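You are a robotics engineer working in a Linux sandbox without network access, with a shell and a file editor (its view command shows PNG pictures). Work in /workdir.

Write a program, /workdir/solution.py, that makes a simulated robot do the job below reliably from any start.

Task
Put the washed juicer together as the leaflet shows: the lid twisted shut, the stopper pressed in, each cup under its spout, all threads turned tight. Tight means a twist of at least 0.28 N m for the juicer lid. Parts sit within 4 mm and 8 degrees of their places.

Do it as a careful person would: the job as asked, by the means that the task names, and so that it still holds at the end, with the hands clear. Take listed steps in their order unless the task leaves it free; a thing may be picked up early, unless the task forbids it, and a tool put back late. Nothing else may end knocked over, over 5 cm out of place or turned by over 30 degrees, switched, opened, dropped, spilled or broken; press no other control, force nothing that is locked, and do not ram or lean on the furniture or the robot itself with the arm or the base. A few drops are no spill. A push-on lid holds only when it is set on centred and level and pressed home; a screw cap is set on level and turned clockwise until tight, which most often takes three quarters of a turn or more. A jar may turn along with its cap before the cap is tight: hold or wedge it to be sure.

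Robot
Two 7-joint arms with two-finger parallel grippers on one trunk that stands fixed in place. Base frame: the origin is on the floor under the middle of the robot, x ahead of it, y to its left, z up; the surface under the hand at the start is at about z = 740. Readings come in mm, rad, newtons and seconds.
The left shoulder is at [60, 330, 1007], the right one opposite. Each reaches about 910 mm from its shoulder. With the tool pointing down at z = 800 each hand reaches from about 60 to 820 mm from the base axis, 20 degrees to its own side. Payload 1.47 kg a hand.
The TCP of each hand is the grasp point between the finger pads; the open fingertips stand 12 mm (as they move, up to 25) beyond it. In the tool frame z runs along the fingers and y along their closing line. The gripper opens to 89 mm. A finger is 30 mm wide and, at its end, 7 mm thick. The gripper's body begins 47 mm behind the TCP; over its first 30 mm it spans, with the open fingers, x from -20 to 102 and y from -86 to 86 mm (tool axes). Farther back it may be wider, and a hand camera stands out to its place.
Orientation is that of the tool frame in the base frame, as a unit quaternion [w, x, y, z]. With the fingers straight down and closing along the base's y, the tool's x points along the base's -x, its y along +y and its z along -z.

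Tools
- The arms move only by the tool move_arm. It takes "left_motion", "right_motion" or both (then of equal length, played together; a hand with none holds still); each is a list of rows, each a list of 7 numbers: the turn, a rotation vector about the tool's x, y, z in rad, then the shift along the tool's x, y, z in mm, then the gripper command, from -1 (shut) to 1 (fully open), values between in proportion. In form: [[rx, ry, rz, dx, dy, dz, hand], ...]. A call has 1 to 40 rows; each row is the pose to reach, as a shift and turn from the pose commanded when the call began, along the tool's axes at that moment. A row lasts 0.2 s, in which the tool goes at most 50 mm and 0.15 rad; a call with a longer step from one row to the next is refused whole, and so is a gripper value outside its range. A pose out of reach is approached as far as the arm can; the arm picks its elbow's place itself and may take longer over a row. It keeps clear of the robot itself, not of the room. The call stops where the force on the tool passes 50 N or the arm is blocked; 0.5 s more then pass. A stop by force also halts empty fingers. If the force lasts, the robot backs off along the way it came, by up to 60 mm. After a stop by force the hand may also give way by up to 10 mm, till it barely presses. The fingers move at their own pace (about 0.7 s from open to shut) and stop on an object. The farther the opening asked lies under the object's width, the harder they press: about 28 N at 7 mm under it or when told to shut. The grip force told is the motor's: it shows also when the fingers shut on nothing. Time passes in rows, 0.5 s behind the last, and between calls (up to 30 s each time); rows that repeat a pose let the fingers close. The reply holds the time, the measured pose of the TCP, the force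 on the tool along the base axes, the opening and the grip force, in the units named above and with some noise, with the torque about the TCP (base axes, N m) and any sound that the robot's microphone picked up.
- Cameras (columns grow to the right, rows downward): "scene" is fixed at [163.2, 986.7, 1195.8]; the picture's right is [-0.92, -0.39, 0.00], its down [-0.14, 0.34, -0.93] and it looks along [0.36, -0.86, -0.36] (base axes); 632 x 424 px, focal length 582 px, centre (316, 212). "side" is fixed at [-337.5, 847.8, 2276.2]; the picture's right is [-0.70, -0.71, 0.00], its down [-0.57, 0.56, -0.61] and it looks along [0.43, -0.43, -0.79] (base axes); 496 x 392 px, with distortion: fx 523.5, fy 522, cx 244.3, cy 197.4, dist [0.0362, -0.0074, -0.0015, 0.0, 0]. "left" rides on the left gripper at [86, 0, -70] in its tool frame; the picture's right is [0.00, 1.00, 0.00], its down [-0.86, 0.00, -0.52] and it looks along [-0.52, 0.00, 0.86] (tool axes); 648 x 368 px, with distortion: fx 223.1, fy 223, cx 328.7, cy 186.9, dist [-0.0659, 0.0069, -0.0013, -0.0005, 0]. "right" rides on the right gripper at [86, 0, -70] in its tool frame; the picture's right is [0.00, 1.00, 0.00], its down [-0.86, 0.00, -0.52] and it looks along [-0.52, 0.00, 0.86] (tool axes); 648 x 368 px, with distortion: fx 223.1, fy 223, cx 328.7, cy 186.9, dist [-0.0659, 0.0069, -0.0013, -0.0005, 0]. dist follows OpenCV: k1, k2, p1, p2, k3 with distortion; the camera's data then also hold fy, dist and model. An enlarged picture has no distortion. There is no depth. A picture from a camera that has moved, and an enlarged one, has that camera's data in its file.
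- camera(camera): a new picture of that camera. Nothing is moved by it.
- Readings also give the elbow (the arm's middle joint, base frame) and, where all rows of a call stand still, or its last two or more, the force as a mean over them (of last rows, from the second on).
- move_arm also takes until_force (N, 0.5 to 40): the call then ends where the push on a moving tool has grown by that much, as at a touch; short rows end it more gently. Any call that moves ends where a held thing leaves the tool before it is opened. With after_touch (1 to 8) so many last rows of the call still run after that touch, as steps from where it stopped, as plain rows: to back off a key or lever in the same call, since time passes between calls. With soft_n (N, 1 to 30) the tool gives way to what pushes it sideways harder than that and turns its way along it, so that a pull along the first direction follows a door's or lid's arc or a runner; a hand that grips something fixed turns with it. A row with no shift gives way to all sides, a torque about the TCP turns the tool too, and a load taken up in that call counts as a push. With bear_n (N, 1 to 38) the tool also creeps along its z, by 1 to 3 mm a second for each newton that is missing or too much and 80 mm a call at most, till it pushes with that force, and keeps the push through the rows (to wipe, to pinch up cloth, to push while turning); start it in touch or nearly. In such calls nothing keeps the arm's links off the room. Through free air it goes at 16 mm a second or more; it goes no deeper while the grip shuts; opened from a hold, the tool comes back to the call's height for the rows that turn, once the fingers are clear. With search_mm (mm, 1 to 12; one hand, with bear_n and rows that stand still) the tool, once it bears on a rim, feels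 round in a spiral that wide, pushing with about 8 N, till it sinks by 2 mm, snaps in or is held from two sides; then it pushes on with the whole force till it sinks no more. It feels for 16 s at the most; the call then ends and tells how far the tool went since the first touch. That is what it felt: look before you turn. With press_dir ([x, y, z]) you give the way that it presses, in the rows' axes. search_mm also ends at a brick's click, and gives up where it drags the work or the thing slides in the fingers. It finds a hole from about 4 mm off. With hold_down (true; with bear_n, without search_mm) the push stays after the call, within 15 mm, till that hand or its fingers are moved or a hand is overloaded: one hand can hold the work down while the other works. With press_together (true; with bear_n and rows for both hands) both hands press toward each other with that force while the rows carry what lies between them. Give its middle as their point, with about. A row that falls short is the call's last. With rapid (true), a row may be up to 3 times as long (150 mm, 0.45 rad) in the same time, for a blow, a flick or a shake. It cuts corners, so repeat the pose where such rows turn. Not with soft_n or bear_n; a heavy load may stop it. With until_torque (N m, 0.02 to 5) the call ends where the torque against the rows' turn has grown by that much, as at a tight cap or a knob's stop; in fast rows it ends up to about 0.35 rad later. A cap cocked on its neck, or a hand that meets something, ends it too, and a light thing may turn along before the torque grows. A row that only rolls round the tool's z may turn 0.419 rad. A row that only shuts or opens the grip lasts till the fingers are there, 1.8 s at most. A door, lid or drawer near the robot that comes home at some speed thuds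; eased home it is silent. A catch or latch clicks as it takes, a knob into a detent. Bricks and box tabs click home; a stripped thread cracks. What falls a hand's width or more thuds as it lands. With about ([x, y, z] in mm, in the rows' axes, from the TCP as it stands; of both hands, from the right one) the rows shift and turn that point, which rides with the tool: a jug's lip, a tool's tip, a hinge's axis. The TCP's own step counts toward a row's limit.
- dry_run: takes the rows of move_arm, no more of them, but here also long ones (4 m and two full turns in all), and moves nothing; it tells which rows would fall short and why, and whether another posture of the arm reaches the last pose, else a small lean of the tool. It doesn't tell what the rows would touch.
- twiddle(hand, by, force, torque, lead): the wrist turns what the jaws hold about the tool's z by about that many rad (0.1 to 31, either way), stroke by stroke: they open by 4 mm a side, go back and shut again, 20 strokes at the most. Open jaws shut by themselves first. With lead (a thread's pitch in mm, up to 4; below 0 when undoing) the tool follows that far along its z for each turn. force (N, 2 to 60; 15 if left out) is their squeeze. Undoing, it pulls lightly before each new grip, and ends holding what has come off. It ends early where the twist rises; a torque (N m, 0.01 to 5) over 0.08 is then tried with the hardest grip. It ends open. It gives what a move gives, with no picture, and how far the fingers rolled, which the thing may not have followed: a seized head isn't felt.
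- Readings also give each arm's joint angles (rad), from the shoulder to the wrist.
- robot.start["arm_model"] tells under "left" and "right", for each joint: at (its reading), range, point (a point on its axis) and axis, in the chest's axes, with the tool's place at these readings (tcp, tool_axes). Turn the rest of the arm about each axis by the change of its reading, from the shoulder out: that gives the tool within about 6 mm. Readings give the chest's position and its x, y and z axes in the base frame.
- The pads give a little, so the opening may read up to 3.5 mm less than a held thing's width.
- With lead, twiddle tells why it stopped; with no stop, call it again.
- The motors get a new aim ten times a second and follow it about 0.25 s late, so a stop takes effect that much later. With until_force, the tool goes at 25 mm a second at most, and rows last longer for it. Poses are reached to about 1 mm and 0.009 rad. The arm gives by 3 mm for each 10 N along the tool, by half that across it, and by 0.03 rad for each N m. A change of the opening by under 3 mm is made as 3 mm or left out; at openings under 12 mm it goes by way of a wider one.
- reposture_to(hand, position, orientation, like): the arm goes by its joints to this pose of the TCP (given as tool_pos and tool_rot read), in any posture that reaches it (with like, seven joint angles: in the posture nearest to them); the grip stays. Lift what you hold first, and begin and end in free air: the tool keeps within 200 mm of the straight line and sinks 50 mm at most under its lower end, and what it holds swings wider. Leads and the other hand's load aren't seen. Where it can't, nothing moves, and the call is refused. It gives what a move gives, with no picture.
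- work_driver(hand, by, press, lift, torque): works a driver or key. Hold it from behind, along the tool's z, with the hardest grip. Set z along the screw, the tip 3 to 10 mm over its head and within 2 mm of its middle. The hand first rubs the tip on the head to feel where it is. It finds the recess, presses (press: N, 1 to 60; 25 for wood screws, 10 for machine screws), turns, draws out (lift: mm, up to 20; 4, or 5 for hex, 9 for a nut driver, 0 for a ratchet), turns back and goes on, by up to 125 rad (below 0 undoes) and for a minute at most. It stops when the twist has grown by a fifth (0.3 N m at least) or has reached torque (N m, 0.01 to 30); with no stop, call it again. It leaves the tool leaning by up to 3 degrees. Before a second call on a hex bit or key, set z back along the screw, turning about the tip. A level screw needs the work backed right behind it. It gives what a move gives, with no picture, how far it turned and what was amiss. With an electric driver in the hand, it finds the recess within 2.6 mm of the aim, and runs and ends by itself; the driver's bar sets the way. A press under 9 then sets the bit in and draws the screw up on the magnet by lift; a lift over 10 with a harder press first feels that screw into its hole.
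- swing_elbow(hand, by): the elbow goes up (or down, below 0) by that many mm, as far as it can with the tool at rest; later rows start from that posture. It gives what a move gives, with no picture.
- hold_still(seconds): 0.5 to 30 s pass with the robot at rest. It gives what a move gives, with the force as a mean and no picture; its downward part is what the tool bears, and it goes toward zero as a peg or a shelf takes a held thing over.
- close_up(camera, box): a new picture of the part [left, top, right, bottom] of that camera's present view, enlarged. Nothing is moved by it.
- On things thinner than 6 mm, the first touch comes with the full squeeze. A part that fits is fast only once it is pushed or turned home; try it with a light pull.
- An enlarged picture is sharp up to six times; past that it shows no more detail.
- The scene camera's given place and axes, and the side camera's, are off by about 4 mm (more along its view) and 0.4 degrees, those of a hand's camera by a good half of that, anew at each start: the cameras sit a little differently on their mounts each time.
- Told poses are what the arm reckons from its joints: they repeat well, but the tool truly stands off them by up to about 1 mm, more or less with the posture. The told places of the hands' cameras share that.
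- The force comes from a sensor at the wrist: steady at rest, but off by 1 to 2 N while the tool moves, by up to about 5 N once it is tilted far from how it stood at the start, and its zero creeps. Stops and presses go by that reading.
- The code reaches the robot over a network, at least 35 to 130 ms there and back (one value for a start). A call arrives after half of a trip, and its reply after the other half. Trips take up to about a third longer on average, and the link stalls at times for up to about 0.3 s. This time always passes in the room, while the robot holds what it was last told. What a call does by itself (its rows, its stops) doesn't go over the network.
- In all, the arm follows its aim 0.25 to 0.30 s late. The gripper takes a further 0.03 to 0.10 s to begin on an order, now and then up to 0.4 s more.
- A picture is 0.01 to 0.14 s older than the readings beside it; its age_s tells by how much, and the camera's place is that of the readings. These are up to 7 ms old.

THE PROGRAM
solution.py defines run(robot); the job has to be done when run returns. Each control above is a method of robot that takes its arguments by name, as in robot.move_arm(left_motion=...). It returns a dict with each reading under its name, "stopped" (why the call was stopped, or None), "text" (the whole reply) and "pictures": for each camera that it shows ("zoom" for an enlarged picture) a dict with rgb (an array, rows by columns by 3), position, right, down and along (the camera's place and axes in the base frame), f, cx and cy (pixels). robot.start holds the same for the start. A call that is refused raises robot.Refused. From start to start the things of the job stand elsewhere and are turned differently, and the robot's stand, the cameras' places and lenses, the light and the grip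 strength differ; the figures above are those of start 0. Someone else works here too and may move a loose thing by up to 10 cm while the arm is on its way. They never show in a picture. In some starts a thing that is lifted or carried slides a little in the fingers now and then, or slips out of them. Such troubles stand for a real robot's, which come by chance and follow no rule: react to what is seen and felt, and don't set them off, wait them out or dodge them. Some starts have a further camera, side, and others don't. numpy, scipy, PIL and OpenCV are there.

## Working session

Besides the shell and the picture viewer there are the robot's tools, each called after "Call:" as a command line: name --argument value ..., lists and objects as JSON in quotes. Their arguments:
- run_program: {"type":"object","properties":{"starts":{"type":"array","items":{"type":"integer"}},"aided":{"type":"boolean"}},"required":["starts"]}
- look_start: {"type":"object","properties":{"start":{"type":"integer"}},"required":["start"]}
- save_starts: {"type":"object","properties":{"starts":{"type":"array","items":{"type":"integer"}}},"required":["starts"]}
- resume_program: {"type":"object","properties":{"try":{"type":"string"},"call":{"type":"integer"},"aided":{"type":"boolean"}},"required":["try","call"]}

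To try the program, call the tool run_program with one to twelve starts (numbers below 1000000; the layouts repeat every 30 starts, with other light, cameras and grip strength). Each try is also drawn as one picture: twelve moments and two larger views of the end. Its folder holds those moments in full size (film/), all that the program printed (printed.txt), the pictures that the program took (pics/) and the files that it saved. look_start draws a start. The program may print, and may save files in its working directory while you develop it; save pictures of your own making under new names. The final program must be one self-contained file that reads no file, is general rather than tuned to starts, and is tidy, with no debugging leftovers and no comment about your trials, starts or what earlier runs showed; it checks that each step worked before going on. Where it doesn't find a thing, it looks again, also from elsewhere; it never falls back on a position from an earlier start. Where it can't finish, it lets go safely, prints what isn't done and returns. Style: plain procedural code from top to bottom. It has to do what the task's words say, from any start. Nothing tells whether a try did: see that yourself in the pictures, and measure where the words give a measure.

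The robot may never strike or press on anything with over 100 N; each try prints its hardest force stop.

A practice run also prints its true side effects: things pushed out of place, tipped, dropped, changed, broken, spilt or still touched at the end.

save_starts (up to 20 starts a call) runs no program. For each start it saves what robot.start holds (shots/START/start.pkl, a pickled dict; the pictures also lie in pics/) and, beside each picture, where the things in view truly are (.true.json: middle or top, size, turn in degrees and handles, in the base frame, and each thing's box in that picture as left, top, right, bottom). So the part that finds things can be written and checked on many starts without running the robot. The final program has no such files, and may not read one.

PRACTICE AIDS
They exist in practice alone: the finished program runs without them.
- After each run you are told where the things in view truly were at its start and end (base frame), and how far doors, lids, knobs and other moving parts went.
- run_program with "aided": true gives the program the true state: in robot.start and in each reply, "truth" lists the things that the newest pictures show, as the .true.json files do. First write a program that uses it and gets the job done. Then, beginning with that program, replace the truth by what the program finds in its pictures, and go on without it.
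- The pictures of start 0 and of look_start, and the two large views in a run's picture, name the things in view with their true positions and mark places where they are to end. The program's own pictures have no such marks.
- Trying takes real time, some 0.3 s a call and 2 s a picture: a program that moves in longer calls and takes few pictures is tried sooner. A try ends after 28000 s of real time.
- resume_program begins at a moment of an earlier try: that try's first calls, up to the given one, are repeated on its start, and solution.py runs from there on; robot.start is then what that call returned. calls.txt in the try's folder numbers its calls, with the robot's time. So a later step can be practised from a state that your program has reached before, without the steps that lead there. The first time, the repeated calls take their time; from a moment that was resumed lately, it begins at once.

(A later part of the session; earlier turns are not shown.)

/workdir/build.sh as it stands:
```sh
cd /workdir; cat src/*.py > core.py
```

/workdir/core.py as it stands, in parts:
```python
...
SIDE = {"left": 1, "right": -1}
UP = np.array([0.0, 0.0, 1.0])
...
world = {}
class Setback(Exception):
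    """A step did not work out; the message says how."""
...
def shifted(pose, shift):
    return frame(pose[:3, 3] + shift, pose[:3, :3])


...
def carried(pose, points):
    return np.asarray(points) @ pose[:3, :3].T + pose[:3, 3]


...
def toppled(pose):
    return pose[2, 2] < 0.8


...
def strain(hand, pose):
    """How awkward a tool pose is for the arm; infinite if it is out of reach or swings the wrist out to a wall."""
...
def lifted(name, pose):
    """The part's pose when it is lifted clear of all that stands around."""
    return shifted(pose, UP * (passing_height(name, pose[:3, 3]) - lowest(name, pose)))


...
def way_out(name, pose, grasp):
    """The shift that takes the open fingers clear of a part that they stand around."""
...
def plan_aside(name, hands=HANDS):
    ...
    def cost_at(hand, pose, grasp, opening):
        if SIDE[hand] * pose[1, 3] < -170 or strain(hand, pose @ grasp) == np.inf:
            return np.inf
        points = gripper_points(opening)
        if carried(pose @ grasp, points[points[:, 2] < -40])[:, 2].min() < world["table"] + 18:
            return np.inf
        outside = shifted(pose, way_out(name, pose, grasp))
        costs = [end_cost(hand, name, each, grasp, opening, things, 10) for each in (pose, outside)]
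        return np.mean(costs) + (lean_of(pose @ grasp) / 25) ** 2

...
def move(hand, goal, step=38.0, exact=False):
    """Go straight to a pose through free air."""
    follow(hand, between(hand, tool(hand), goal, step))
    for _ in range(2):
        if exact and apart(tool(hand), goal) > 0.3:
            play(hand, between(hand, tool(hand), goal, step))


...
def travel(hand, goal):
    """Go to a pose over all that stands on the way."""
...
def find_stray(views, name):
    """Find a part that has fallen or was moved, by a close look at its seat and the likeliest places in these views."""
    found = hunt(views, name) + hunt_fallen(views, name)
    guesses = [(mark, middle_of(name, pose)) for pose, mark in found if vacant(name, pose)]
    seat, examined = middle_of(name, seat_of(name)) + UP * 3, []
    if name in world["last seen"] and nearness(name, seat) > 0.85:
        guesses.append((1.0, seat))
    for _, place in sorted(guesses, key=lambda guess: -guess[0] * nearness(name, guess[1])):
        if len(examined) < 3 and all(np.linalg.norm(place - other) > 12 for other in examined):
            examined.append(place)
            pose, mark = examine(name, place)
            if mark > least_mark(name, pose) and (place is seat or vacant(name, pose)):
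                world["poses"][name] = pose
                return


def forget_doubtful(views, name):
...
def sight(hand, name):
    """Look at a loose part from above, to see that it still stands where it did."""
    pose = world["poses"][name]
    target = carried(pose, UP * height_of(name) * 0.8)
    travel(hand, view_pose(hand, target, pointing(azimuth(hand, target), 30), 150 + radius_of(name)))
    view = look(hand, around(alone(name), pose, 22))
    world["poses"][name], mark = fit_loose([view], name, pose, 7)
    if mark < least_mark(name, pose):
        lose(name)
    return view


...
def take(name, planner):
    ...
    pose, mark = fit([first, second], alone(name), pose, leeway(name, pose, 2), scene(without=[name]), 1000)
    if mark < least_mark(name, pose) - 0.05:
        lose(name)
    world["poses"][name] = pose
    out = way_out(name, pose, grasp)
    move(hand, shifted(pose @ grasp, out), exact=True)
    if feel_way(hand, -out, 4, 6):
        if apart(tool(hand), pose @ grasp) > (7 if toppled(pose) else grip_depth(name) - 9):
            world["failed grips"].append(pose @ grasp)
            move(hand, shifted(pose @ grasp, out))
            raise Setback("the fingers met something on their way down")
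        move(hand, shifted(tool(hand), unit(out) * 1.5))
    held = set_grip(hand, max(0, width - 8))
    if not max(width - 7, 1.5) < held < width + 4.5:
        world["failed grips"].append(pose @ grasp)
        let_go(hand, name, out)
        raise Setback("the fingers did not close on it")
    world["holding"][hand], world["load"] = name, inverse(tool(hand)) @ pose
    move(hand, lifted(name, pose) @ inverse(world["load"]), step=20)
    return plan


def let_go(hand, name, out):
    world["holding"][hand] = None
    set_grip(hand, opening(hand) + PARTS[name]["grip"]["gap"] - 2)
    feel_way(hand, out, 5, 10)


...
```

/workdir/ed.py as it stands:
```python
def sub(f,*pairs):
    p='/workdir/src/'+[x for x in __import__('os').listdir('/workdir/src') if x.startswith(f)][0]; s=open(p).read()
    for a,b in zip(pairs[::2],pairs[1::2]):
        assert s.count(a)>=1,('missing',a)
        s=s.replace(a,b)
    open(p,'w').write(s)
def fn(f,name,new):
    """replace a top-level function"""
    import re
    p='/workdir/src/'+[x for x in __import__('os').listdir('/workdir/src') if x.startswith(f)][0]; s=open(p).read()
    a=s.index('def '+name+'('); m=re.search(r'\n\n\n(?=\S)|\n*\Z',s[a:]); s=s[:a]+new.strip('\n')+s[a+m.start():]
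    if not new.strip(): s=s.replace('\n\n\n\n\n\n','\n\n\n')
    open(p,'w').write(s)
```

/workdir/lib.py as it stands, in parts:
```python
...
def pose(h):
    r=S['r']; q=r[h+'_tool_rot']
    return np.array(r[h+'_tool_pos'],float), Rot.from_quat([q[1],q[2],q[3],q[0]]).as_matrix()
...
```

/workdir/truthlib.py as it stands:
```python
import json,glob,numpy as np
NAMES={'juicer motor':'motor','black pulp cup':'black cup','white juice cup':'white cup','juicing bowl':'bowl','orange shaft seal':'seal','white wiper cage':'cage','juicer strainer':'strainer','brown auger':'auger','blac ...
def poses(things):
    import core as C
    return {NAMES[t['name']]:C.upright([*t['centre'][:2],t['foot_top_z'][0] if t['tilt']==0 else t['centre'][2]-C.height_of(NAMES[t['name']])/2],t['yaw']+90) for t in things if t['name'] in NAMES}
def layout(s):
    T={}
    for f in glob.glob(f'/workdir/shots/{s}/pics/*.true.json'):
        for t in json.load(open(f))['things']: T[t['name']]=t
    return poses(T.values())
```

View /workdir/m.png

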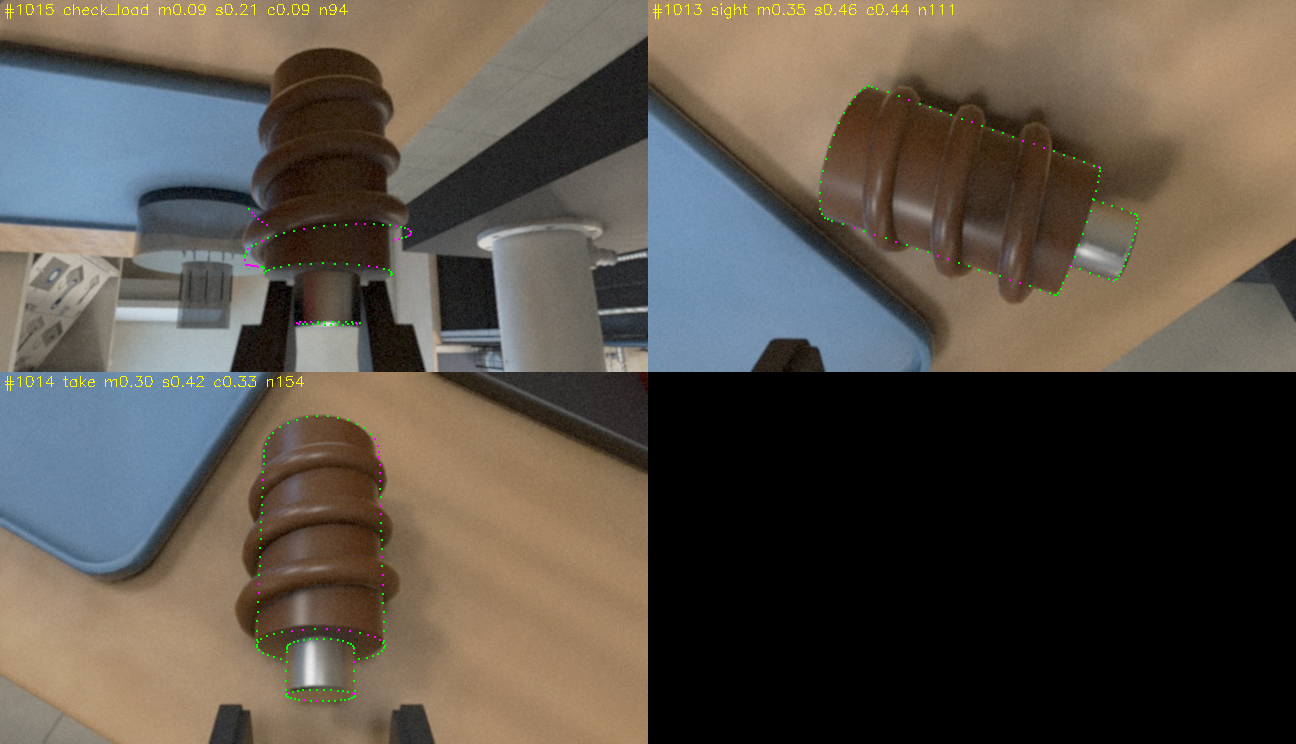

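```bash
cd /workdir && for s in 252 29 5 16 2 13 21; do echo "== $s"; grep -h "DROP\|SETBACK\|RIGHTING\|=====\|put_back" runs/049_start$s/dev.txt | grep -v "on purpose" | awk '/RIGHTING/{k=$3 $4 $6; if(k==last) next; last=k} !/RIGHTING/{last=""} {print}' | sed -n '/===== auger\|===== gate/,$p' | grep -v "let_go<put_back" | cut -c1-150 | grep -v "===== \(cage\|strainer\|lid\|hopper\)" | head -24; done
```

```text
== 252
[347] ===== gate t=473 wall 623
[486] ===== auger t=666 wall 907
[506] DROP auger 20
[540] RIGHTING auger right width 48 from 104/20 to 30/20 at [415.  100.2 763.5] relay
[565] feel_way<put_back<set_aside right {'until_force': 3} foot 760.0 F [-0.2 -0.4  0.6] Tz 0.00 op 46.8 stopped in row 23 (right hand): touch
[600] RIGHTING auger left width 20 from 29/42 to -75/45 at [380.  80. 740.] upright
[627] SETBACK set_aside it was not recognised in the fingers
[629] feel_way<put_back<clear_hands left {'until_force': 3} foot 740.1 F [-0.7 -0.7  1.3] Tz -0.09 op 20.0 stopped in row 21 (left hand): touch
[653] ===== auger t=985 wall 1487
[672] DROP auger 23
[709] RIGHTING auger left width 20 from -110/30 to 0/55 at [410. -10. 740.] upright
[738] feel_way<put_back<set_aside left {'until_force': 3} foot 740.4 F [-0.2  0.  -0.7] Tz -0.03 op 20.0 stopped in row 21 (left hand): touch
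[762] ===== auger t=1169 wall 1828
[922] DROP hopper 16
[1000] ===== pusher t=1523 wall 2322
[1021] DROP pusher 17
[1074] RIGHTING pusher right width 26 from -46/0 to 150/0 at [419.7  27.1 756.9] relay
[1102] feel_way<put_back<set_aside right {'until_force': 3} foot 756.6 F [-0.2 -0.7  0.4] Tz 0.01 op 25.6 stopped in row 21 (right hand): touch
== 29
[507] ===== gate t=768 wall 1054
[650] ===== auger t=959 wall 1293
[673] DROP auger 27
[706] RIGHTING auger left width 20 from -88/3 to -30/3 at [445.   -0.2 767.1] relay
[728] feel_way<put_back<set_aside left {'until_force': 3} foot 769.0 F [ 1.3 -0.3  0.5] Tz -0.01 op 19.7 stopped in row 20 (left hand): touch
[766] RIGHTING auger right width 20 from -31/41 to 75/45 at [380.  -10.  739.8] upright
[793] SETBACK set_aside it was not recognised in the fingers
[795] feel_way<put_back<clear_hands right {'until_force': 3} foot 740.2 F [ 1.2 -0.4  0.1] Tz -0.13 op 19.9 stopped in row 21 (right hand): touch
[818] ===== auger t=1270 wall 1897
[836] DROP auger 16
[871] RIGHTING auger left width 20 from -81/45 to -61/40 at [380.  80. 740.] upright
[893] SETBACK set_aside it was not recognised in the fingers
[895] feel_way<put_back<clear_hands left {'until_force': 3} foot 739.9 F [ 0.9 -0.4  0.8] Tz 0.06 op 19.7 stopped in row 21 (left hand): touch
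[918] ===== auger t=1446 wall 2194
[1096] ===== pusher t=1699 wall 2504
[1116] DROP pusher 22
[1148] RIGHTING pusher right width 26 from -66/23 to 91/60 at [410.  -40.  739.8] upright
== 5
[291] ===== gate t=387 wall 497
[445] ===== auger t=607 wall 822
[468] DROP auger 21
[640] RIGHTING auger left width 20 from 5/4 to -150/4 at [505.   40.2 762.7] relay
[666] feel_way<put_back<set_aside left {'until_force': 3} foot 760.0 F [-0.2 -0.3 -0.5] Tz -0.02 op 19.6 stopped in row 22 (left hand): touch
[707] RIGHTING auger left width 20 from 30/46 to -45/40 at [470.   50.  739.3] upright
[733] SETBACK set_aside it was not recognised in the fingers
[735] feel_way<put_back<clear_hands left {'until_force': 3} foot 739.5 F [ 0.  -0.5  0.3] Tz -0.10 op 20.0 stopped in row 21 (left hand): touch
[759] ===== auger t=1294 wall 2274
[779] DROP auger 28
== 16
[337] ===== gate t=471 wall 617
[482] ===== auger t=667 wall 913
[503] DROP auger 32
[535] RIGHTING auger left width 20 from 39/21 to -90/65 at [410.  80. 740.] upright
[564] feel_way<put_back<set_aside left {'until_force': 3} foot 740.4 F [-0.1  0.5  0.4] Tz 0.04 op 19.6 stopped in row 21 (left hand): touch
[589] ===== auger t=849 wall 1292
[612] DROP auger 33
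[665] RIGHTING auger right width 48 from 7/0 to 150/0 at [385.  119.8 763.6] relay
[689] feel_way<put_back<set_aside right {'until_force': 3} foot 760.6 F [ 0.7 -0.3  0.6] Tz -0.02 op 47.5 stopped in row 23 (right hand): touch
[725] RIGHTING auger right width 20 from 148/38 to 15/45 at [380.  140.  740.4] upright
[756] feel_way<put_back<set_aside right {'until_force': 3} foot 740.6 F [ 1.7 -0.2  1.1] Tz 0.06 op 19.6 stopped in row 22 (right hand): touch
[780] ===== auger t=1201 wall 1983
[971] ===== pusher t=1478 wall 2378
[990] DROP pusher 18
[1024] RIGHTING pusher right width 26 from -41/35 to 0/50 at [410.  -10.  740.4] upright
[1053] feel_way<put_back<set_aside right {'until_force': 3} foot 732.8 F [1.7 0.1 0.2] Tz -0.04 op 25.6 
[1077] ===== pusher t=1665 wall 2681
== 2
[494] ===== gate t=749 wall 1058
[641] ===== auger t=949 wall 1330
[662] DROP auger 20
[694] RIGHTING auger left width 20 from 34/21 to 45/65 at [470. 230. 740.] upright
[718] feel_way<put_back<set_aside left {'until_force': 3} foot 740.0 F [ 0.   0.3 -0.2] Tz 0.01 op 20.0 stopped in row 21 (left hand): touch
[742] ===== auger t=1124 wall 1659
[760] DROP auger 29
[791] RIGHTING auger left width 20 from 39/45 to -61/35 at [410. 170. 740.] upright
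[817] SETBACK set_aside it was not recognised in the fingers
[819] feel_way<put_back<clear_hands left {'until_force': 3} foot 741.7 F [ 0.6  0.7 -0.2] Tz 0.10 op 19.6 stopped in row 20 (left hand): touch
[843] ===== auger t=1302 wall 2005
[1039] ===== pusher t=1601 wall 2425
[1063] DROP pusher 22
[1098] RIGHTING pusher right width 26 from 15/23 to -60/60 at [ 500.  -400.   739.6] upright
[1115] SETBACK set_aside the pusher slipped out of the fingers
== 13
[304] ===== gate t=390 wall 481
[426] DROP strainer 32
[499] ===== auger t=676 wall 951
[522] DROP auger 20
[556] ===== auger t=777 wall 1218
[576] DROP auger 21
[639] RIGHTING auger left width 48 from -77/20 to -150/20 at [444.7  40.  773. ] relay
[665] feel_way<put_back<set_aside left {'until_force': 3} foot 773.0 F [-0.5  0.5 -0.6] Tz 0.03 op 46.7 stopped in row 21 (left hand): touch
[706] RIGHTING auger left width 20 from 30/41 to -45/45 at [410.   20.  740.1] upright
[724] SETBACK set_aside the auger slipped out of the fingers
[759] RIGHTING auger left width 20 from 20/47 to -44/35 at [440.  -10.  740.1] upright
[785] SETBACK set_aside it was not recognised in the fingers
[787] feel_way<put_back<clear_hands left {'until_force': 3} foot 739.8 F [-0.9  0.7  0.1] Tz -0.06 op 20.0 stopped in row 22 (left hand): touch
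[812] ===== auger t=1277 wall 2219
[1004] ===== pusher t=1540 wall 2531
[1024] DROP pusher 29
== 21
[295] ===== gate t=415 wall 527
[320] DROP gate 9
[356] RIGHTING gate right width 36 from -5/0 to 60/0 at [453.8  12.  745.7] relay
[377] feel_way<put_back<set_aside right {'until_force': 3} foot 742.8 F [ 0.2 -0.2  0.2] Tz 0.00 op 34.6 stopped in row 23 (right hand): touch
[416] RIGHTING gate right width 26 from -32/40 to 75/40 at [440.   20.  740.1] upright
[446] feel_way<put_back<set_aside right {'until_force': 3} foot 740.3 F [-0.1 -0.2  0.4] Tz 0.02 op 25.1 stopped in row 21 (right hand): touch
[471] ===== gate t=771 wall 1531
[476] SETBACK gate the gate is not where it was
[513] RIGHTING gate left width 36 from -15/0 to -60/0 at [455.5  29.  748.7] relay
[532] feel_way<put_back<set_aside left {'until_force': 3} foot 747.4 F [-0.2  0.8  1.3] Tz -0.02 op 35.0 stopped in row 22 (left hand): touch
[570] RIGHTING gate left width 36 from -60/0 to -60/0 at [485.5  28.9 750.3] relay
[587] feel_way<put_back<set_aside left {'until_force': 3} foot 748.7 F [-0.3  0.9  1.6] Tz -0.01 op 34.6 stopped in row 22 (left hand): touch
[625] RIGHTING gate left width 26 from 32/51 to -60/35 at [470.   20.  740.1] upright
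```

```bash
cd /workdir && sed -n '150,400p' src/b_parts.py; cat src/e_see.py
```

```text
        rings=[(62.5, 51.7, 0), (19, 108, 0), (22.5, 108, 0), (62.6, 10.5, 1), (62, 1.5, 1), (22.5, 52, 1)],
        flanks=[(22.3, 58, 22.3, 104)],
        paint=[("grey", np.r_[spots(36, 53), spots(52, 53)])],
        seat=(0, 0, 181), entry=191, push=5, thread=5, grip=dict(width=44, low=58, gap=14)),
    "hopper": dict(
        body=[tube(18.5, 26.5, 0, 21), tube(28, 37, 21, 31), tube(38, 48, 31, 42)],
        opaque=[tube(20, 26, 0, 17), tube(28, 34, 17, 25), tube(35, 41, 25, 32), tube(42, 47, 32, 39)],
        rings=[(49.8, 41.3, 0), (24, 19.5, 0), (19.3, 18, 0)], paint=[("black", np.r_[spots(30, 24), spots(43, 37)])],
        fallen=on_its_side(61, "black", (8, 30, 38), (26.5, 0), (26.5, 17), (49.8, 41.3)),
        seat=(0, 0, 273), entry=289, push=8, margin=7, grip=dict(funnel=(48, 41), width=4, gap=16, tilts=(45,))),
    "pusher": dict(
        body=[tube(0, 17, 0, 56), tube(0, 22, 56, 60), tube(0, 13, 60, 92)],
        opaque=[tube(0, 17, 0, 56), tube(0, 22, 57, 59), tube(0, 13, 60, 88)],
        rings=[(22, 59.5, -1), (22, 57, 1), (13.4, 89, 0), (17, 0.3, 1)],
        flanks=[(13, 63, 13, 86), (17.2, 3, 17.2, 54)],
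        paint=[("red", np.r_[spots(7, 92, 4), spots(18, 60)])],
        fallen=on_its_side(85, "red", (15, 40, 75), (17.1, 0.5), (17.1, 56), (22, 57), (22, 59.5), (13, 60), (13, 91),
                           faint=True),
        seat=(0, 0, 238), entry=295, push=6, margin=9, grip=dict(width=26, low=65, gap=12)),
}
ORDER = list(PARTS)[1:]
UNDER_LID = ("seal", "cage", "strainer", "auger")


def height_of(name):
    return max(piece[5] for piece in PARTS[name]["body"])


def radius_of(name):
    return max(np.hypot(piece[0], piece[1]) + piece[3] for piece in PARTS[name]["body"])


def girth(name):
    return max(outer for x, y, _, outer, *_ in PARTS[name]["body"] if abs(x) + abs(y) == 0)


def floor_under(name):
    return world["table"] + (0 if name == "motor" else TRAY_FLOOR)


def looks_of(name, fallen):
    return {**PARTS[name], "cradle": -np.inf, **PARTS[name].get("fallen", {})} if fallen else PARTS[name]


@functools.cache
def edges_of(name, fallen=False):
    looks = looks_of(name, fallen)
    return np.vstack([ring(*each) for each in looks.get("rings", [])] + looks.get("lines", []))


@functools.cache
def hull_of(name):
    """Points on the outside of a part."""
    return np.vstack([spots(outer, z, 24, x, y) for x, y, _, outer, *ends in PARTS[name]["body"] for z in ends])


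def middle_of(name, pose):
    return carried(pose, UP * height_of(name) / 2)


def lowest(name, pose):
    return carried(pose, hull_of(name))[:, 2].min()


def toppled(pose):
    return pose[2, 2] < 0.8


def seat_of(name):
    """Where a part belongs; the spouts' parts go with the bowl, which has some play on the motor."""
    base = world["poses"]["motor"]
    if PARTS[name].get("held_down") and "bowl" in world["fitted"]:
        base = pose_of("bowl") @ inverse(frame(PARTS["bowl"]["seat"]))
    return base @ frame(PARTS[name]["seat"])


def pose_of(name):
    """Where a part is; fitted parts ride on the motor."""
    if name in world["fitted"]:
        return world["poses"]["motor"] @ world["fitted"][name]
    return world["poses"][name]


def columns(without=()):
    """The things around as rows of x, y, inner radius, outer radius and top."""
    rows = [(*point[:2], 0, 60, np.inf) for point in world["pressing"].values()]
    for name in set(world["poses"]) - set(without):
        pose = pose_of(name)
        for x, y, inner, outer, bottom, top in PARTS[name]["body"]:
            rise = outer * np.sin(np.radians(lean_of(pose)))
            for z in (bottom, (bottom + top) / 2, top) if toppled(pose) else (top,):
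                place = carried(pose, (x, y, z))
                rows.append((place[0], place[1], inner * (not toppled(pose)), outer, place[2] + rise))
    return np.array(rows).reshape(-1, 5)


# ---------------------------------------------------------------- seeing
# A model is a dict of part names and their poses in one frame.

def make_view(hand, picture, distance):
    """A picture with all that is needed to hold models against it."""
    blur = max(1.0, 0.3 * picture["f"] / distance)
    image = cv2.GaussianBlur(np.sqrt(picture["rgb"].astype(np.float32) + 6), (0, 0), blur)
    red, green, blue = 2 * np.log(image).transpose(2, 0, 1)
    return dict(hand=hand, camera=tool(hand) @ world["mount"][hand], image=image, fields={},
                colours=np.dstack([red - green, blue - green, (red + green + blue) / 3]),
                noise=np.median(np.linalg.norm(image[2:] - image[:-2], axis=2)) + 0.03,
                focal=picture["f"], centre=np.array([picture["cx"], picture["cy"]]),
                grippers=[(tool(each), opening(each)) for each in HANDS])


def look(hand, points):
    """An enlarged picture of these points from the hand's camera."""
    local = carried(inverse(tool(hand) @ world["mount"][hand]), points)
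    rays = local[:, :2] / np.maximum(local[:, 2:], 20)
    rays *= 1 - 0.06 * np.minimum((rays ** 2).sum(axis=1, keepdims=True), 2.2)
    lens = world["lens"][hand]
    pixels = rays * lens["f"] + (lens["cx"], lens["cy"])
    size = np.array(lens["rgb"].shape[1::-1])
    low = np.clip(pixels.min(axis=0) - 4, 0, size - 30)
    high = np.clip(pixels.max(axis=0) + 4, low + 30, size)
    reply = call("close_up", camera=hand, box=[int(value) for value in (*low, *high)])
    return make_view(hand, reply["pictures"]["zoom"], local[:, 2].mean())


def worktop_colour(views):
    """The colour of the worktop, the warmest large surface; it stands in for a white balance."""
    colours = np.vstack([view["colours"][::4, ::4].reshape(-1, 3) for view in views])
    by_warmth = colours[np.argsort(colours[:, 0] - colours[:, 1])]
    return np.median(by_warmth[int(0.65 * len(colours)):int(0.88 * len(colours))], axis=0)


def project(view, points, poses=np.eye(4), tangents=None):
    """The pixels of a model's points at one or many poses; with tangents also the directions across them."""
    into = (inverse(view["camera"]) @ poses).astype(np.float32)
    axes = np.swapaxes(into[..., :3, :3], -1, -2)
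    local = np.asarray(points, np.float32) @ axes + into[..., None, :3, 3]
    rays = local[..., :2] / np.maximum(local[..., 2:], 1)
    pixels = rays * np.float32(view["focal"]) + view["centre"].astype(np.float32)
    if tangents is None:
        return pixels
    along = tangents.astype(np.float32) @ axes
    along = unit(along[..., :2] - rays * along[..., 2:] + 1e-6)
    return pixels, along[..., ::-1] * np.float32((1, -1))


def sample(image, pixels):
    """The image's values at these pixels; zero outside it."""
    flat = pixels.reshape(-1, 2).astype(np.float32)
    grid = np.resize(flat, (len(flat) // 1000 + 1, 1000, 2))
    values = cv2.remap(image, grid, None, cv2.INTER_LINEAR).reshape(-1, image.shape[2])
    return values[:len(flat)].reshape(*pixels.shape[:-1], image.shape[2])


def in_picture(view, pixels):
    return ((pixels > 5) & (pixels < np.array(view["image"].shape[1::-1]) - 6)).all(axis=-1)


def unhidden(view, points, things):
    """Which points the camera sees past the grippers and past these things, a model in the base frame."""
    eye = view["camera"][:3, 3]
    shown = in_picture(view, project(view, points))
    steps = np.minimum(np.arange(1.5, 260, 2.0), np.linalg.norm(eye - points[shown], axis=1, keepdims=True))
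    rays = points[shown, None] + unit(eye - points[shown])[:, None] * steps[..., None]
    blocked = np.zeros(rays.shape[:2], bool)
    for pose, width in view["grippers"]:
        x, y, z = (carried(inverse(pose), rays) - (0, 0, fingertip(width))).transpose(2, 0, 1)
        blocked |= (abs(x) < 17) & (abs(y) > width / 2 - 1) & (abs(y) < width / 2 + 10 - z / 4) & (z < 1) & (z > -50)
        blocked |= (abs(x) < 24) & (abs(y) < 60 + 0.36 * width) & (z < -47) & (z > -300)
    for name, pose in things.items():
        local = carried(inverse(pose), rays)
        for x, y, inner, outer, bottom, top in PARTS[name].get("opaque", PARTS[name]["body"]):
            level = (local[..., 2] > bottom) & (local[..., 2] < top - 0.3)
            away = np.hypot(local[level, 0] - x, local[level, 1] - y)
            blocked[level] |= (away >= inner) & (away < outer - 0.3)
    shown[shown] = ~blocked.any(axis=1)
    return shown


def flank_edges(eye, low_radius, bottom, high_radius, top):
    """The two lines along which an upright cylinder or cone stands out as seen from the eye."""
    radius = low_radius + (high_radius - low_radius) * (eye[2] - bottom) / (top - bottom)
    spread = np.degrees(np.arccos(np.clip(radius / np.hypot(*eye[:2]), -1, 1)))
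    angles = bearing(eye) + np.array([spread, -spread]) if 45 < spread < 150 else []
    return [path([(*arc(low_radius, angle)[0], bottom), (*arc(high_radius, angle)[0], top)], 0, 3) for angle in angles]


def features(view, model, pose, others, ball=(0, 0, 0, np.inf)):
    """What shows of a model within a ball, in its own frame: edge points, and painted spots with their colours."""
    things = {**others, **{name: pose @ place for name, place in model.items()}}
    edges, paints = [], []
    for name, place in model.items():
        eye = carried(inverse(pose @ place), view["camera"][:3, 3])
        looks = looks_of(name, toppled(pose @ place))
        flanks = [edge for each in looks.get("flanks", []) for edge in flank_edges(eye, *each)]
        own = np.vstack([edges_of(name, toppled(pose @ place)), *flanks])
        own = own[np.sum(own[:, 6:] * (eye - own[:, :3]), axis=1) >= 0]
        own = own[carried(pose @ place, own[:, :3])[:, 2] > world["table"] + looks.get("cradle", -np.inf)]
        edges.append(np.c_[carried(place, own[:, :3]), own[:, 3:6] @ place[:3, :3].T])
        paints += [(*point, *COLOURS[colour]) for colour, points in looks["paint"] for point in carried(place, points)]
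    near = [rows[np.linalg.norm(rows[:, :3] - ball[:3], axis=1) < ball[3]]
            for rows in (np.vstack(edges), np.array(paints))]
    return [rows[unhidden(view, carried(pose, rows[:, :3]), things)] for rows in near]


def edge_field(view, blur):
    """The direction of the picture's edges at twice its angle, as vectors that are short where there is none."""
    blur = max(0.6, round(blur * 2) / 2)
    if blur not in view["fields"]:
        dy, dx = np.gradient(view["image"], axis=(0, 1))
        xx, yy, xy = (cv2.GaussianBlur((a * b).sum(axis=2), (0, 0), blur) for a, b in ((dx, dx), (dy, dy), (dx, dy)))
        field = np.dstack([xx - yy, 2 * xy]) / (xx + yy + 2 * view["noise"] ** 2 + (xx + yy).mean() * 0.3)[..., None]
        view["fields"][blur] = field.astype(np.float32)
    return view["fields"][blur]


def colour_match(view, seen, wanted):
    """How near colours seen in a view are to the wanted ones with their spreads, from 0 to 1."""
    off = (seen - world["worktop"][view["hand"]] - wanted[..., :3]) / wanted[..., 3:]
    return np.exp(-0.5 * (off ** 2).sum(axis=-1))


def likeness(view, edges, paints, poses, grain):
    """How well the edges and the colours of a view agree with a model at each pose: two values from 0 to 1."""
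    shape, colour = np.zeros(len(poses)), np.full(len(poses), 0.7)
    if len(edges):
        distance = np.linalg.norm(carried(poses[len(poses) // 2], edges[:, :3].mean(axis=0)) - view["camera"][:3, 3])
        pixels, across = project(view, edges[:, :3], poses, edges[:, 3:6])
        found = sample(edge_field(view, 0.5 * grain * view["focal"] / distance), pixels)
        x, y = across[..., 0], across[..., 1]
        shape = (found[..., 0] * (x * x - y * y) + found[..., 1] * 2 * x * y).mean(axis=1)
    if len(paints) > 2:
        seen = sample(view["colours"], project(view, paints[:, :3], poses))
        colour = colour_match(view, seen, paints[:, 3:]).mean(axis=1)
    return shape, colour


def match_edges(view, edges, pose, reach):
    """For each edge point, the nearest strong edge of the picture within reach across it."""
    pixels, across = project(view, edges[:, :3], pose, edges[:, 3:6])
    scale = view["focal"] / carried(inverse(view["camera"]) @ pose, edges[:, :3])[:, 2]
    widths = np.maximum(reach * scale, 1.6)[:, None]
    steps = np.arange(-np.ceil(widths.max()) - 1.5, np.ceil(widths.max()) + 1.6, 0.5)
    line = pixels[:, None] + across[:, None] * steps[:, None]
    profile = sum(sample(view["image"], line + across[:, None, ::-1] * (aside, -aside)) for aside in (-2, 0, 2)) / 3
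    slope = np.linalg.norm(profile[:, 4:] - profile[:, :-4], axis=2) / view["noise"]
    before, here, after, steps = slope[:, :-2], slope[:, 1:-1], slope[:, 2:], steps[3:-3]
    peaks = (here > before) & (here >= after) & (here > 1.8) & (np.abs(steps) <= widths)
    best = (peaks * np.sqrt(here) * np.exp(-(steps / widths) ** 2)).argmax(axis=1)
    before, here, after, found = (values[np.arange(len(edges)), best] for values in (before, here, after, peaks))
    offset = steps[best] + 0.25 * (before - after) / np.minimum(before - 2 * here + after, -1e-6) * found
    weight = found * np.minimum(1, np.sqrt(here / 8)) / scale
    return pixels + across * offset[:, None], across * weight[:, None]


def refine(views, shown, pose, spread, change, reaches, mount_spread=np.zeros(6)):
    """Draw a model's edges onto those of the pictures; with a spread for it the camera's mount gives way too.

    The pose may be off by about spread along and about its own axes. Returns its change and the mount's.
    """
    spreads = np.r_[spread, mount_spread]
    values = np.r_[change, np.zeros(6)] / np.maximum(spreads, 1e-9)

    def seen_with(trial):
        return [dict(view, camera=nudged(view["camera"], (trial * spreads)[6:])) for view in views]

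    def misses(trial, matches):
        moved = nudged(pose, (trial * spreads)[:6])
        return np.concatenate([np.sum((project(view, edges[:, :3], moved) - aim) * across, axis=1)
                               for view, edges, (aim, across) in zip(seen_with(trial), shown, matches)])

    for reach in reaches:
        matches = [match_edges(view, edges, nudged(pose, (values * spreads)[:6]), reach)
                   for view, edges in zip(seen_with(values), shown)]
        miss = misses(values, matches)
        slopes = np.array([(misses(values + 0.02 * axis, matches) - miss) / 0.02 if size else 0 * miss
                           for axis, size in zip(np.eye(12), spreads)])
        step = np.zeros(12)
        for _ in range(4):
            weighted = slopes / (1 + ((miss + step @ slopes) / (0.3 * reach)) ** 2)
            step = -np.linalg.solve(weighted @ slopes.T + np.eye(12), weighted @ miss + values)
        values = values + step
    return (values * spreads)[:6], (values * spreads)[6:]


def fit(views, model, pose, spread, others, tries=3000, ball=(0, 0, 0, np.inf)):
    """The pose within about the spread at which a model suits the views best, and how well it does."""
    spread = np.array(spread, float)
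    shown = [features(view, model, pose, others, ball) for view in views]
    changes, width = np.zeros((1, 6)), 1.0
    for grain, kept in ((max(1.5, spread[:3].max() / 4), 40), (1.5, 10), (0.8, 1)):
        parents = np.resize(changes, (tries, 6))
        changes = np.vstack([changes, parents + RANDOM.normal(size=(tries, 6)) * spread * width])
        poses = nudged(pose, changes)
        scores = np.mean([np.dot((1, 0.3), likeness(view, edges[::len(edges) // 150 + 1], paints, poses, grain))
                          for view, (edges, paints) in zip(views, shown)], axis=0)
        scores -= 0.004 * ((changes / np.maximum(spread, 1e-9)) ** 2).sum(axis=1)
        changes, width, tries = changes[np.argsort(-scores)[:kept]], width / 3.5, tries * 2 // 3
    shown = [features(view, model, nudged(pose, changes[0]), others, ball) for view in views]
    if min(len(edges) for edges, _ in shown) < 12:
        return pose, 0.0
    change, _ = refine(views, [edges for edges, _ in shown], pose, spread, changes[0], (1.5, 1.2, 0.9, 0.9))
    pose = nudged(pose, change)
    marks = [likeness(view, edges, paints, pose[None], 0.8) for view, (edges, paints) in zip(views, shown)]
    return pose, min(shape[0] * (0.35 + 0.65 * np.sqrt(colour[0])) for shape, colour in marks)


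def leeway(name, pose, reach):
    """The spread of a loose part's pose; one that stands flat only moves over the floor."""
    turn = (1 + reach / 2) * ("symmetry" in PARTS[name])
    return (reach, reach, 1.0, 0, 0, turn) if lean_of(pose) < 1 else (*[1 + reach / 3] * 3, 2, 2, turn)


def fit_loose(views, name, pose, reach, tries=3000):
    """Fit a part that may be off by about the reach, and may face the wrong way if its sides look alike."""
    found = [fit(views, alone(name), pose @ upright(yaw=yaw), leeway(name, pose, reach), scene(without=[name]), tries)
             for yaw in looks_of(name, toppled(pose)).get("alike", [0])]
    return max(found, key=lambda each: each[1])


def resting(name, tilt, roll):
    """A part's pose at this tilt and roll with its middle at the origin, and how high that lies over the floor."""
    pose = frame(axes=rotation([0, tilt, 0])) @ upright(-UP * height_of(name) / 2, roll)
    return pose, -lowest(name, pose)


def orange_share(view, name, pose):
    """How well a small part's outline coincides with the orange patch that lies there, from 0 to 1."""
    match = colour_match(view, view["colours"], np.array(COLOURS["orange"]))
    _, patches = cv2.connectedComponents((match > 0.03).astype(np.uint8))
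    hull = cv2.convexHull(project(view, hull_of(name), pose).round().astype(np.int32))
    inside = cv2.fillConvexPoly(np.zeros(patches.shape, np.uint8), hull, 1) > 0
    patch = np.isin(patches, patches[inside]) & (patches > 0)
    return (patch & inside).sum() / max((patch | inside).sum(), 1)


def fit_fallen(views, name, place, reach, tries):
    """Fit a part near a place, trying each way that it may stand, lean or lie there."""
    part = PARTS[name]

    def fitted(pose, middle, spread):
        middle, mark = fit(views, {name: pose}, middle, spread, scene(without=[name]), tries)
        if part["paint"][0][0] == "orange":
            mark *= 0.2 + np.mean([orange_share(view, name, middle @ pose) for view in views])
        return dict(rank=mark * (1 + 0.4 * toppled(middle @ pose)), pose=pose, middle=middle, mark=mark)

    ways = [(0, 0, heading) for heading in range(0, part.get("symmetry", 30), 30)]
    ways += [(*rest, heading) for rest in part.get("fallen", {}).get("rests", []) for heading in range(0, 360, 30)]
    found = []
    for tilt, roll, heading in ways:
        pose, height = resting(name, tilt, roll)
        spread = (reach, reach, 3, *((3, 6, 10) if tilt else (6, 6, 10 * ("symmetry" in part))))
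        z = place[2] if place[2] > world["table"] + 60 else floor_under(name) + height + 1
        found.append(fitted(pose, upright((*place[:2], z), heading), spread))
    best, step = max(found, key=lambda each: each["rank"]), height_of(name) / 5
    # A part that lies also suits the views fairly well end for end, or shifted along its axis.
    for flip, shift in itertools.product((0, 180), range(-2, 3)) if toppled(best["pose"]) else ():
        middle = best["middle"] @ upright((shift * step, 0, 0), flip)
        found.append(fitted(best["pose"], middle, (step / 3, 2, 2, 3, 4, 4)))
    best = max(found, key=lambda each: each["rank"])
    return best["middle"] @ best["pose"], best["mark"]


def alone(name):
    return {name: np.eye(4)}


def stack():
    """The motor with all that is fitted on it and is not hidden by the lid."""
    hidden = UNDER_LID if "lid" in world["fitted"] else ()
    return {"motor": np.eye(4), **{name: place for name, place in world["fitted"].items() if name not in hidden}}


def scene(without=()):
    return {name: pose_of(name) for name in world["poses"] if name not in without}


def neighbours(name):
    """The loose parts other than this one."""
    return scene(without=["motor", name, *world["fitted"]])


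def worktop_places(z, spacing):
    return np.stack(np.meshgrid(np.arange(200, 900, spacing), np.arange(-700, 700, spacing), z), -1).reshape(-1, 3)


def bare_places(views):
    """Places where these views show nothing but worktop, short of its far right end by the wall."""
    places = worktop_places(world["table"], 30.0)
    disc = np.vstack([spots(radius, 0, 12) for radius in (15, 35, 55)])
    bare = np.zeros(len(places), bool)
    for view in views:
        pixels = project(view, places[:, None] + disc)
        off = sample(view["colours"], pixels) - world["worktop"][view["hand"]]
        bare |= (in_picture(view, pixels) & (np.abs(off) < (0.1, 0.14, 0.7)).all(axis=2)).all(axis=1)
    return places[bare & (places[:, 0] < 620) & (places[:, 1] > min(-300, places[bare, 1].min(initial=0) + 50))]


def hunt(views, name):
    """Search whole views for a part that stands somewhere on the worktop; its likeliest poses with their marks."""
    part = PARTS[name]
    rounds = np.vstack([ring(*each) for each in part.get("rings", []) if each[2] <= 0] or [np.zeros((0, 9))])
    paints = np.array([(*point, *COLOURS[colour]) for colour, points in part["paint"] for point in points])
    places = worktop_places(floor_under(name), 3.0)
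    peaks = []
    for view in views:
        within = places[in_picture(view, project(view, places + UP * height_of(name)))]
        poses = nudged(np.eye(4), np.c_[within, 0 * within])
        scores = np.dot((1, 0.4), likeness(view, rounds[::len(rounds) // 50 + 1], paints, poses, 3.0))
        for _ in range(5 if len(within) else 0):
            best = scores.argmax()
            peaks.append((scores[best], poses[best], view))
            scores[np.linalg.norm(within - within[best], axis=1) < 14] = -1
    found = []
    for _, pose, view in sorted(peaks, key=lambda peak: -peak[0])[:7]:
        if "symmetry" in part:
            changes = RANDOM.normal(size=(3000, 6)) * (2, 2, 0, 0, 0, 0)
            changes[:, 5] = (np.arange(3000) / 3000 - 0.5) * part["symmetry"]
            edges, poses = edges_of(name), nudged(pose, changes)
            pose = poses[np.dot((1, 0.3), likeness(view, edges[::len(edges) // 150 + 1], paints, poses, 2.0)).argmax()]
        found.append(fit_loose([view], name, pose, 2, 200))
    return found


def nearness(name, places):
    """How likely a lost part is to be at these places, by where it was last seen."""
    return np.exp(-np.linalg.norm((places - world["last seen"].get(name, places))[..., :2], axis=-1) / 200)


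def hunt_fallen(views, name):
    """Search whole views by colour for a part that may have toppled; its likeliest poses with their marks."""
    colour = np.array(COLOURS[looks_of(name, True)["paint"][0][0]])
    places = worktop_places(world["table"] + min(girth(name), height_of(name)), 4.0)
    things = columns()
    away = np.hypot(places[:, :1] - things[:, 0], places[:, 1:2] - things[:, 1])
    places = places[((away > things[:, 3]) | (away < things[:, 2])).all(axis=1)]
    peaks = []
    for view in views:
        within = places[in_picture(view, project(view, places))]
        patches = project(view, within[:, None] + spots(girth(name) / 2, 0))
        scores = colour_match(view, sample(view["colours"], patches), colour).mean(axis=1) * nearness(name, within)
        for _ in range(8 if len(within) else 0):
            best = scores.argmax()
            peaks.append((scores[best], within[best], view))
            scores[np.linalg.norm(within - within[best], axis=1) < 0.4 * height_of(name) + 8] = 0
    peaks.sort(key=lambda peak: -peak[0])
    return [fit_fallen([view], name, place, 2 + height_of(name) / 8, 300) for _, place, view in peaks[:6]]
```

```bash
cd /workdir && cp core.py core_v6.py && cat > e20.py <<'EOF'
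from ed import *
sub('g', '''    pose = world["poses"][name]
    travel(hand, shifted(pose @ grasp, way_out(name, pose, grasp)))
''', '''    pose = world["poses"][name]
    # A grip counts as failed until it has worked, so that the next attempt prefers another.
    world["failed grips"].append(pose @ grasp)
    travel(hand, shifted(pose @ grasp, way_out(name, pose, grasp)))
''')
sub('g', '''            world["failed grips"].append(pose @ grasp)
            move(hand, shifted(pose @ grasp, out))
''', '''            move(hand, shifted(pose @ grasp, out))
''')
sub('g', '''        world["failed grips"].append(pose @ grasp)
        let_go(hand, name, out)
        raise Setback("the fingers did not close on it")
''', '''        let_go(hand, name, out)
        raise Setback("the fingers did not close on it")
    world["failed grips"].pop()
''')
sub('g', '''    world["poses"][name] = pose
    travel(hand, lifted(name, pose) @ plan["grasp"])
    if not toppled(pose):
''', '''    world["failed grips"].append(pose @ plan["grasp"])
    travel(hand, lifted(name, pose) @ plan["grasp"])
    world["failed grips"].pop()
    world["poses"][name] = pose
    if not toppled(pose):
''')
sub('c', '''        if SIDE[hand] * pose[1, 3] < -170 or strain(hand, pose @ grasp) == np.inf:
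            return np.inf
''', '''        crossing = -SIDE[hand] * carried(pose @ grasp, [UP * 0, UP * -247])[:, 1]
        if (crossing > (170, 130)).any() or strain(hand, pose @ grasp) == np.inf:
            return np.inf
''')
EOF
python e20.py && sh build.sh && diff core_v6.py core.py; cat tplan.py | head -40
```

```text
613c613,614
<         if SIDE[hand] * pose[1, 3] < -170 or strain(hand, pose @ grasp) == np.inf:
---
>         crossing = -SIDE[hand] * carried(pose @ grasp, [UP * 0, UP * -247])[:, 1]
>         if (crossing > (170, 130)).any() or strain(hand, pose @ grasp) == np.inf:
1394a1396,1397
>     # A grip counts as failed until it has worked, so that the next attempt prefers another.
>     world["failed grips"].append(pose @ grasp)
1405d1407
<             world["failed grips"].append(pose @ grasp)
1411d1412
<         world["failed grips"].append(pose @ grasp)
1413a1415
>     world["failed grips"].pop()
1657c1659
<     world["poses"][name] = pose
---
>     world["failed grips"].append(pose @ plan["grasp"])
1658a1661,1662
>     world["failed grips"].pop()
>     world["poses"][name] = pose
import core as C, numpy as np, time, sys
from truthlib import *
for s in range(30):
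    P=layout(s)
    if len(P)<13: print(s,'missing',set(C.PARTS)-set(P))
    C.world.update(poses=P,fitted={},table=740.,pressing={},**{'failed grips':[]})
    out=[];t=time.time()
    for n in C.ORDER:
        if n not in P: P[n]=C.seat_of(n); C.world['fitted'][n]=C.frame(C.PARTS[n]['seat']); continue
        g=C.plan_grip(n)
        if g is None: out.append(n[:4]+' NONE')
        else:
            a=P[n]@g['grasp']; b=C.seat_of(n)@C.upright(yaw=g['turn'])@g['grasp']
            out.append('%s %s%d %d>%d c%.0f'%(n[:3],g['hand'][0].upper(),round(C.lean_of(a)),C.yaw_of(a),C.yaw_of(b),g['cost']))
        C.world['fitted'][n]=C.frame(C.PARTS[n]['seat'])
    print(s,'|'.join(out),'%.0fs'%(time.time()-t))
```

```bash
cd /workdir && grep -H "MOVED" runs/*/dev.txt | python -c "
import sys,re
rows=[]
for l in sys.stdin:
    m=re.match(r'runs/(\S+)/dev.txt:\[(\d+)\] MOVED (.*?) \[(.*?)\] to \[(.*?)\] tilt (\d+) last seen at call (\S+) during (.*?) (\S*<\S*)?$',l.strip())
    if not m: continue
    d=[float(x) for x in m[4].split()]
    h=(d[0]**2+d[1]**2)**.5
    if h>15 and abs(d[2])<3 and int(m[6])<8: rows.append((m[1],m[2],m[3],round(h),m[7],m[8]))
seen=set()
for r in rows:
    k=(r[0],r[2])
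    if k in seen: continue
    seen.add(k); print(*r)
" | tail -70
```

```text
019_start3 340 cage 53 339 cage
019_start5 347 cage 31 346 cage
019_start6 423 strainer 64 422 strainer
019_start7 403 strainer 73 402 strainer
020_start10 64 black cup 19 63 black cup
020_start17 500 lid 53 499 lid
020_start21 102 white cup 31 101 white cup
026_start28 72 black cup 38 71 black cup
029_start17 852 cage 130 851 gate
031_start13 209 seal 17 208 seal
031_start13 261 hopper 131 260 seal
032_start11 202 seal 16 201 seal
032_start24 94 black cup 45 93 black cup
035_start3 460 strainer 58 459 strainer
046_start211 64 hopper 101 63 gate
048_start204 706 lid 99 705 auger
048_start204 752 hopper 90 751 auger
049_start2 23 motor 53 22 None
049_start2 331 cage 110 330 stopper
049_start5 108 white cup 31 107 white cup
049_start8 289 hopper 33 288 gate
```

```bash
cd /workdir && for d in runs/0{3[4-9],4[0-8]}_start*; do p=$(grep -h ":" $d/printed.txt 2>/dev/null | grep -v "^Not\|^ \|Trace" | cut -c1-60 | uniq -c | tr -s ' ' | tr '\n' ';'); [ -n "$p" ] && echo "$(basename $d) $p" | cut -c1-230; done; ls runs | grep -c "^0\(3[4-9]\|4[0-8]\)_start"
```

```text
034_start27  1 give [662.0, -86.9, 942.8] [-5.6, -2.3, 25.6] [-0.19, 0.37, ; 1 touch [660.8, -87.3, 942.8] [-0.3, 0.1, 0.5] [-0.03, -0.04, ; 1 touch [660.9, -87.2, 942.2] [-0.2, 0.0, 0.5] [-0.05, -0.02, ;
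035_start1  1 gate: it would not go in; 7 gate: the left arm did not get where it was sent; 2 clearing the hands: the left arm did not get where it was se;
035_start3  1 bowl: the bowl slipped out of the fingers; 1 strainer: the strainer is not where it was;
035_start9  1 auger: the auger slipped out of the fingers;
036_start1  1 gate: it would not go in;
037_start64  1 black cup: the black cup is not where it was;
037_start70  1 black cup: the black cup is not where it was;
037_start78  1 hopper: the hopper is not where it was;
037_start80  1 white cup: the white cup is not where it was;
037_start97  1 strainer: the strainer is not where it was;
038_start64  1 0.3:-0.08 0.8:-0.08 1.6:-0.05 2.0:-0.05 2.7:-0.12 3.2:-0.13 ;
039_start76  1 0.5:-0.05 1.4:-0.04 1.9:-0.03 2.3:-0.05 2.8:-0.14 3.2:-0.28 ;
040_start121  1 auger: the auger slipped out of the fingers; 1 auger: it was not recognised in the fingers; 1 auger: it does not sit right;
040_start137  1 lid: the lid slipped out of the fingers;
041_start146  1 black cup: the black cup is not where it was;
041_start148  1 white cup: the white cup is not where it was;
041_start153  1 white cup: the white cup is not where it was;
042_start144  1 stopped: None [('left', [259.5, 373.7, 1130.2], [0.1, -0.2, ; 1 ['stops so far: 1, the hardest at 50 N'];
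043_start144  1 stopped: stopped in row 2 (right hand): the force on the too; 1 ['stops so far: 1, the hardest at 50 N', 'stopped in row 2 (;
044_start211  8 gate: the fingers met something on their way down;
044_start223  1 black cup: the black cup is not where it was;
044_start230  1 strainer: the strainer is not where it was;
044_start233  1 strainer: the strainer is not where it was;
046_start211  1 gate: the fingers met something on their way down;
047_start254  1 black cup: the black cup is not where it was;
047_start259  1 black cup: the black cup is not where it was;
048_start204  2 auger: the auger slipped out of the fingers; 3 auger: the fingers met something on their way down;
82
```

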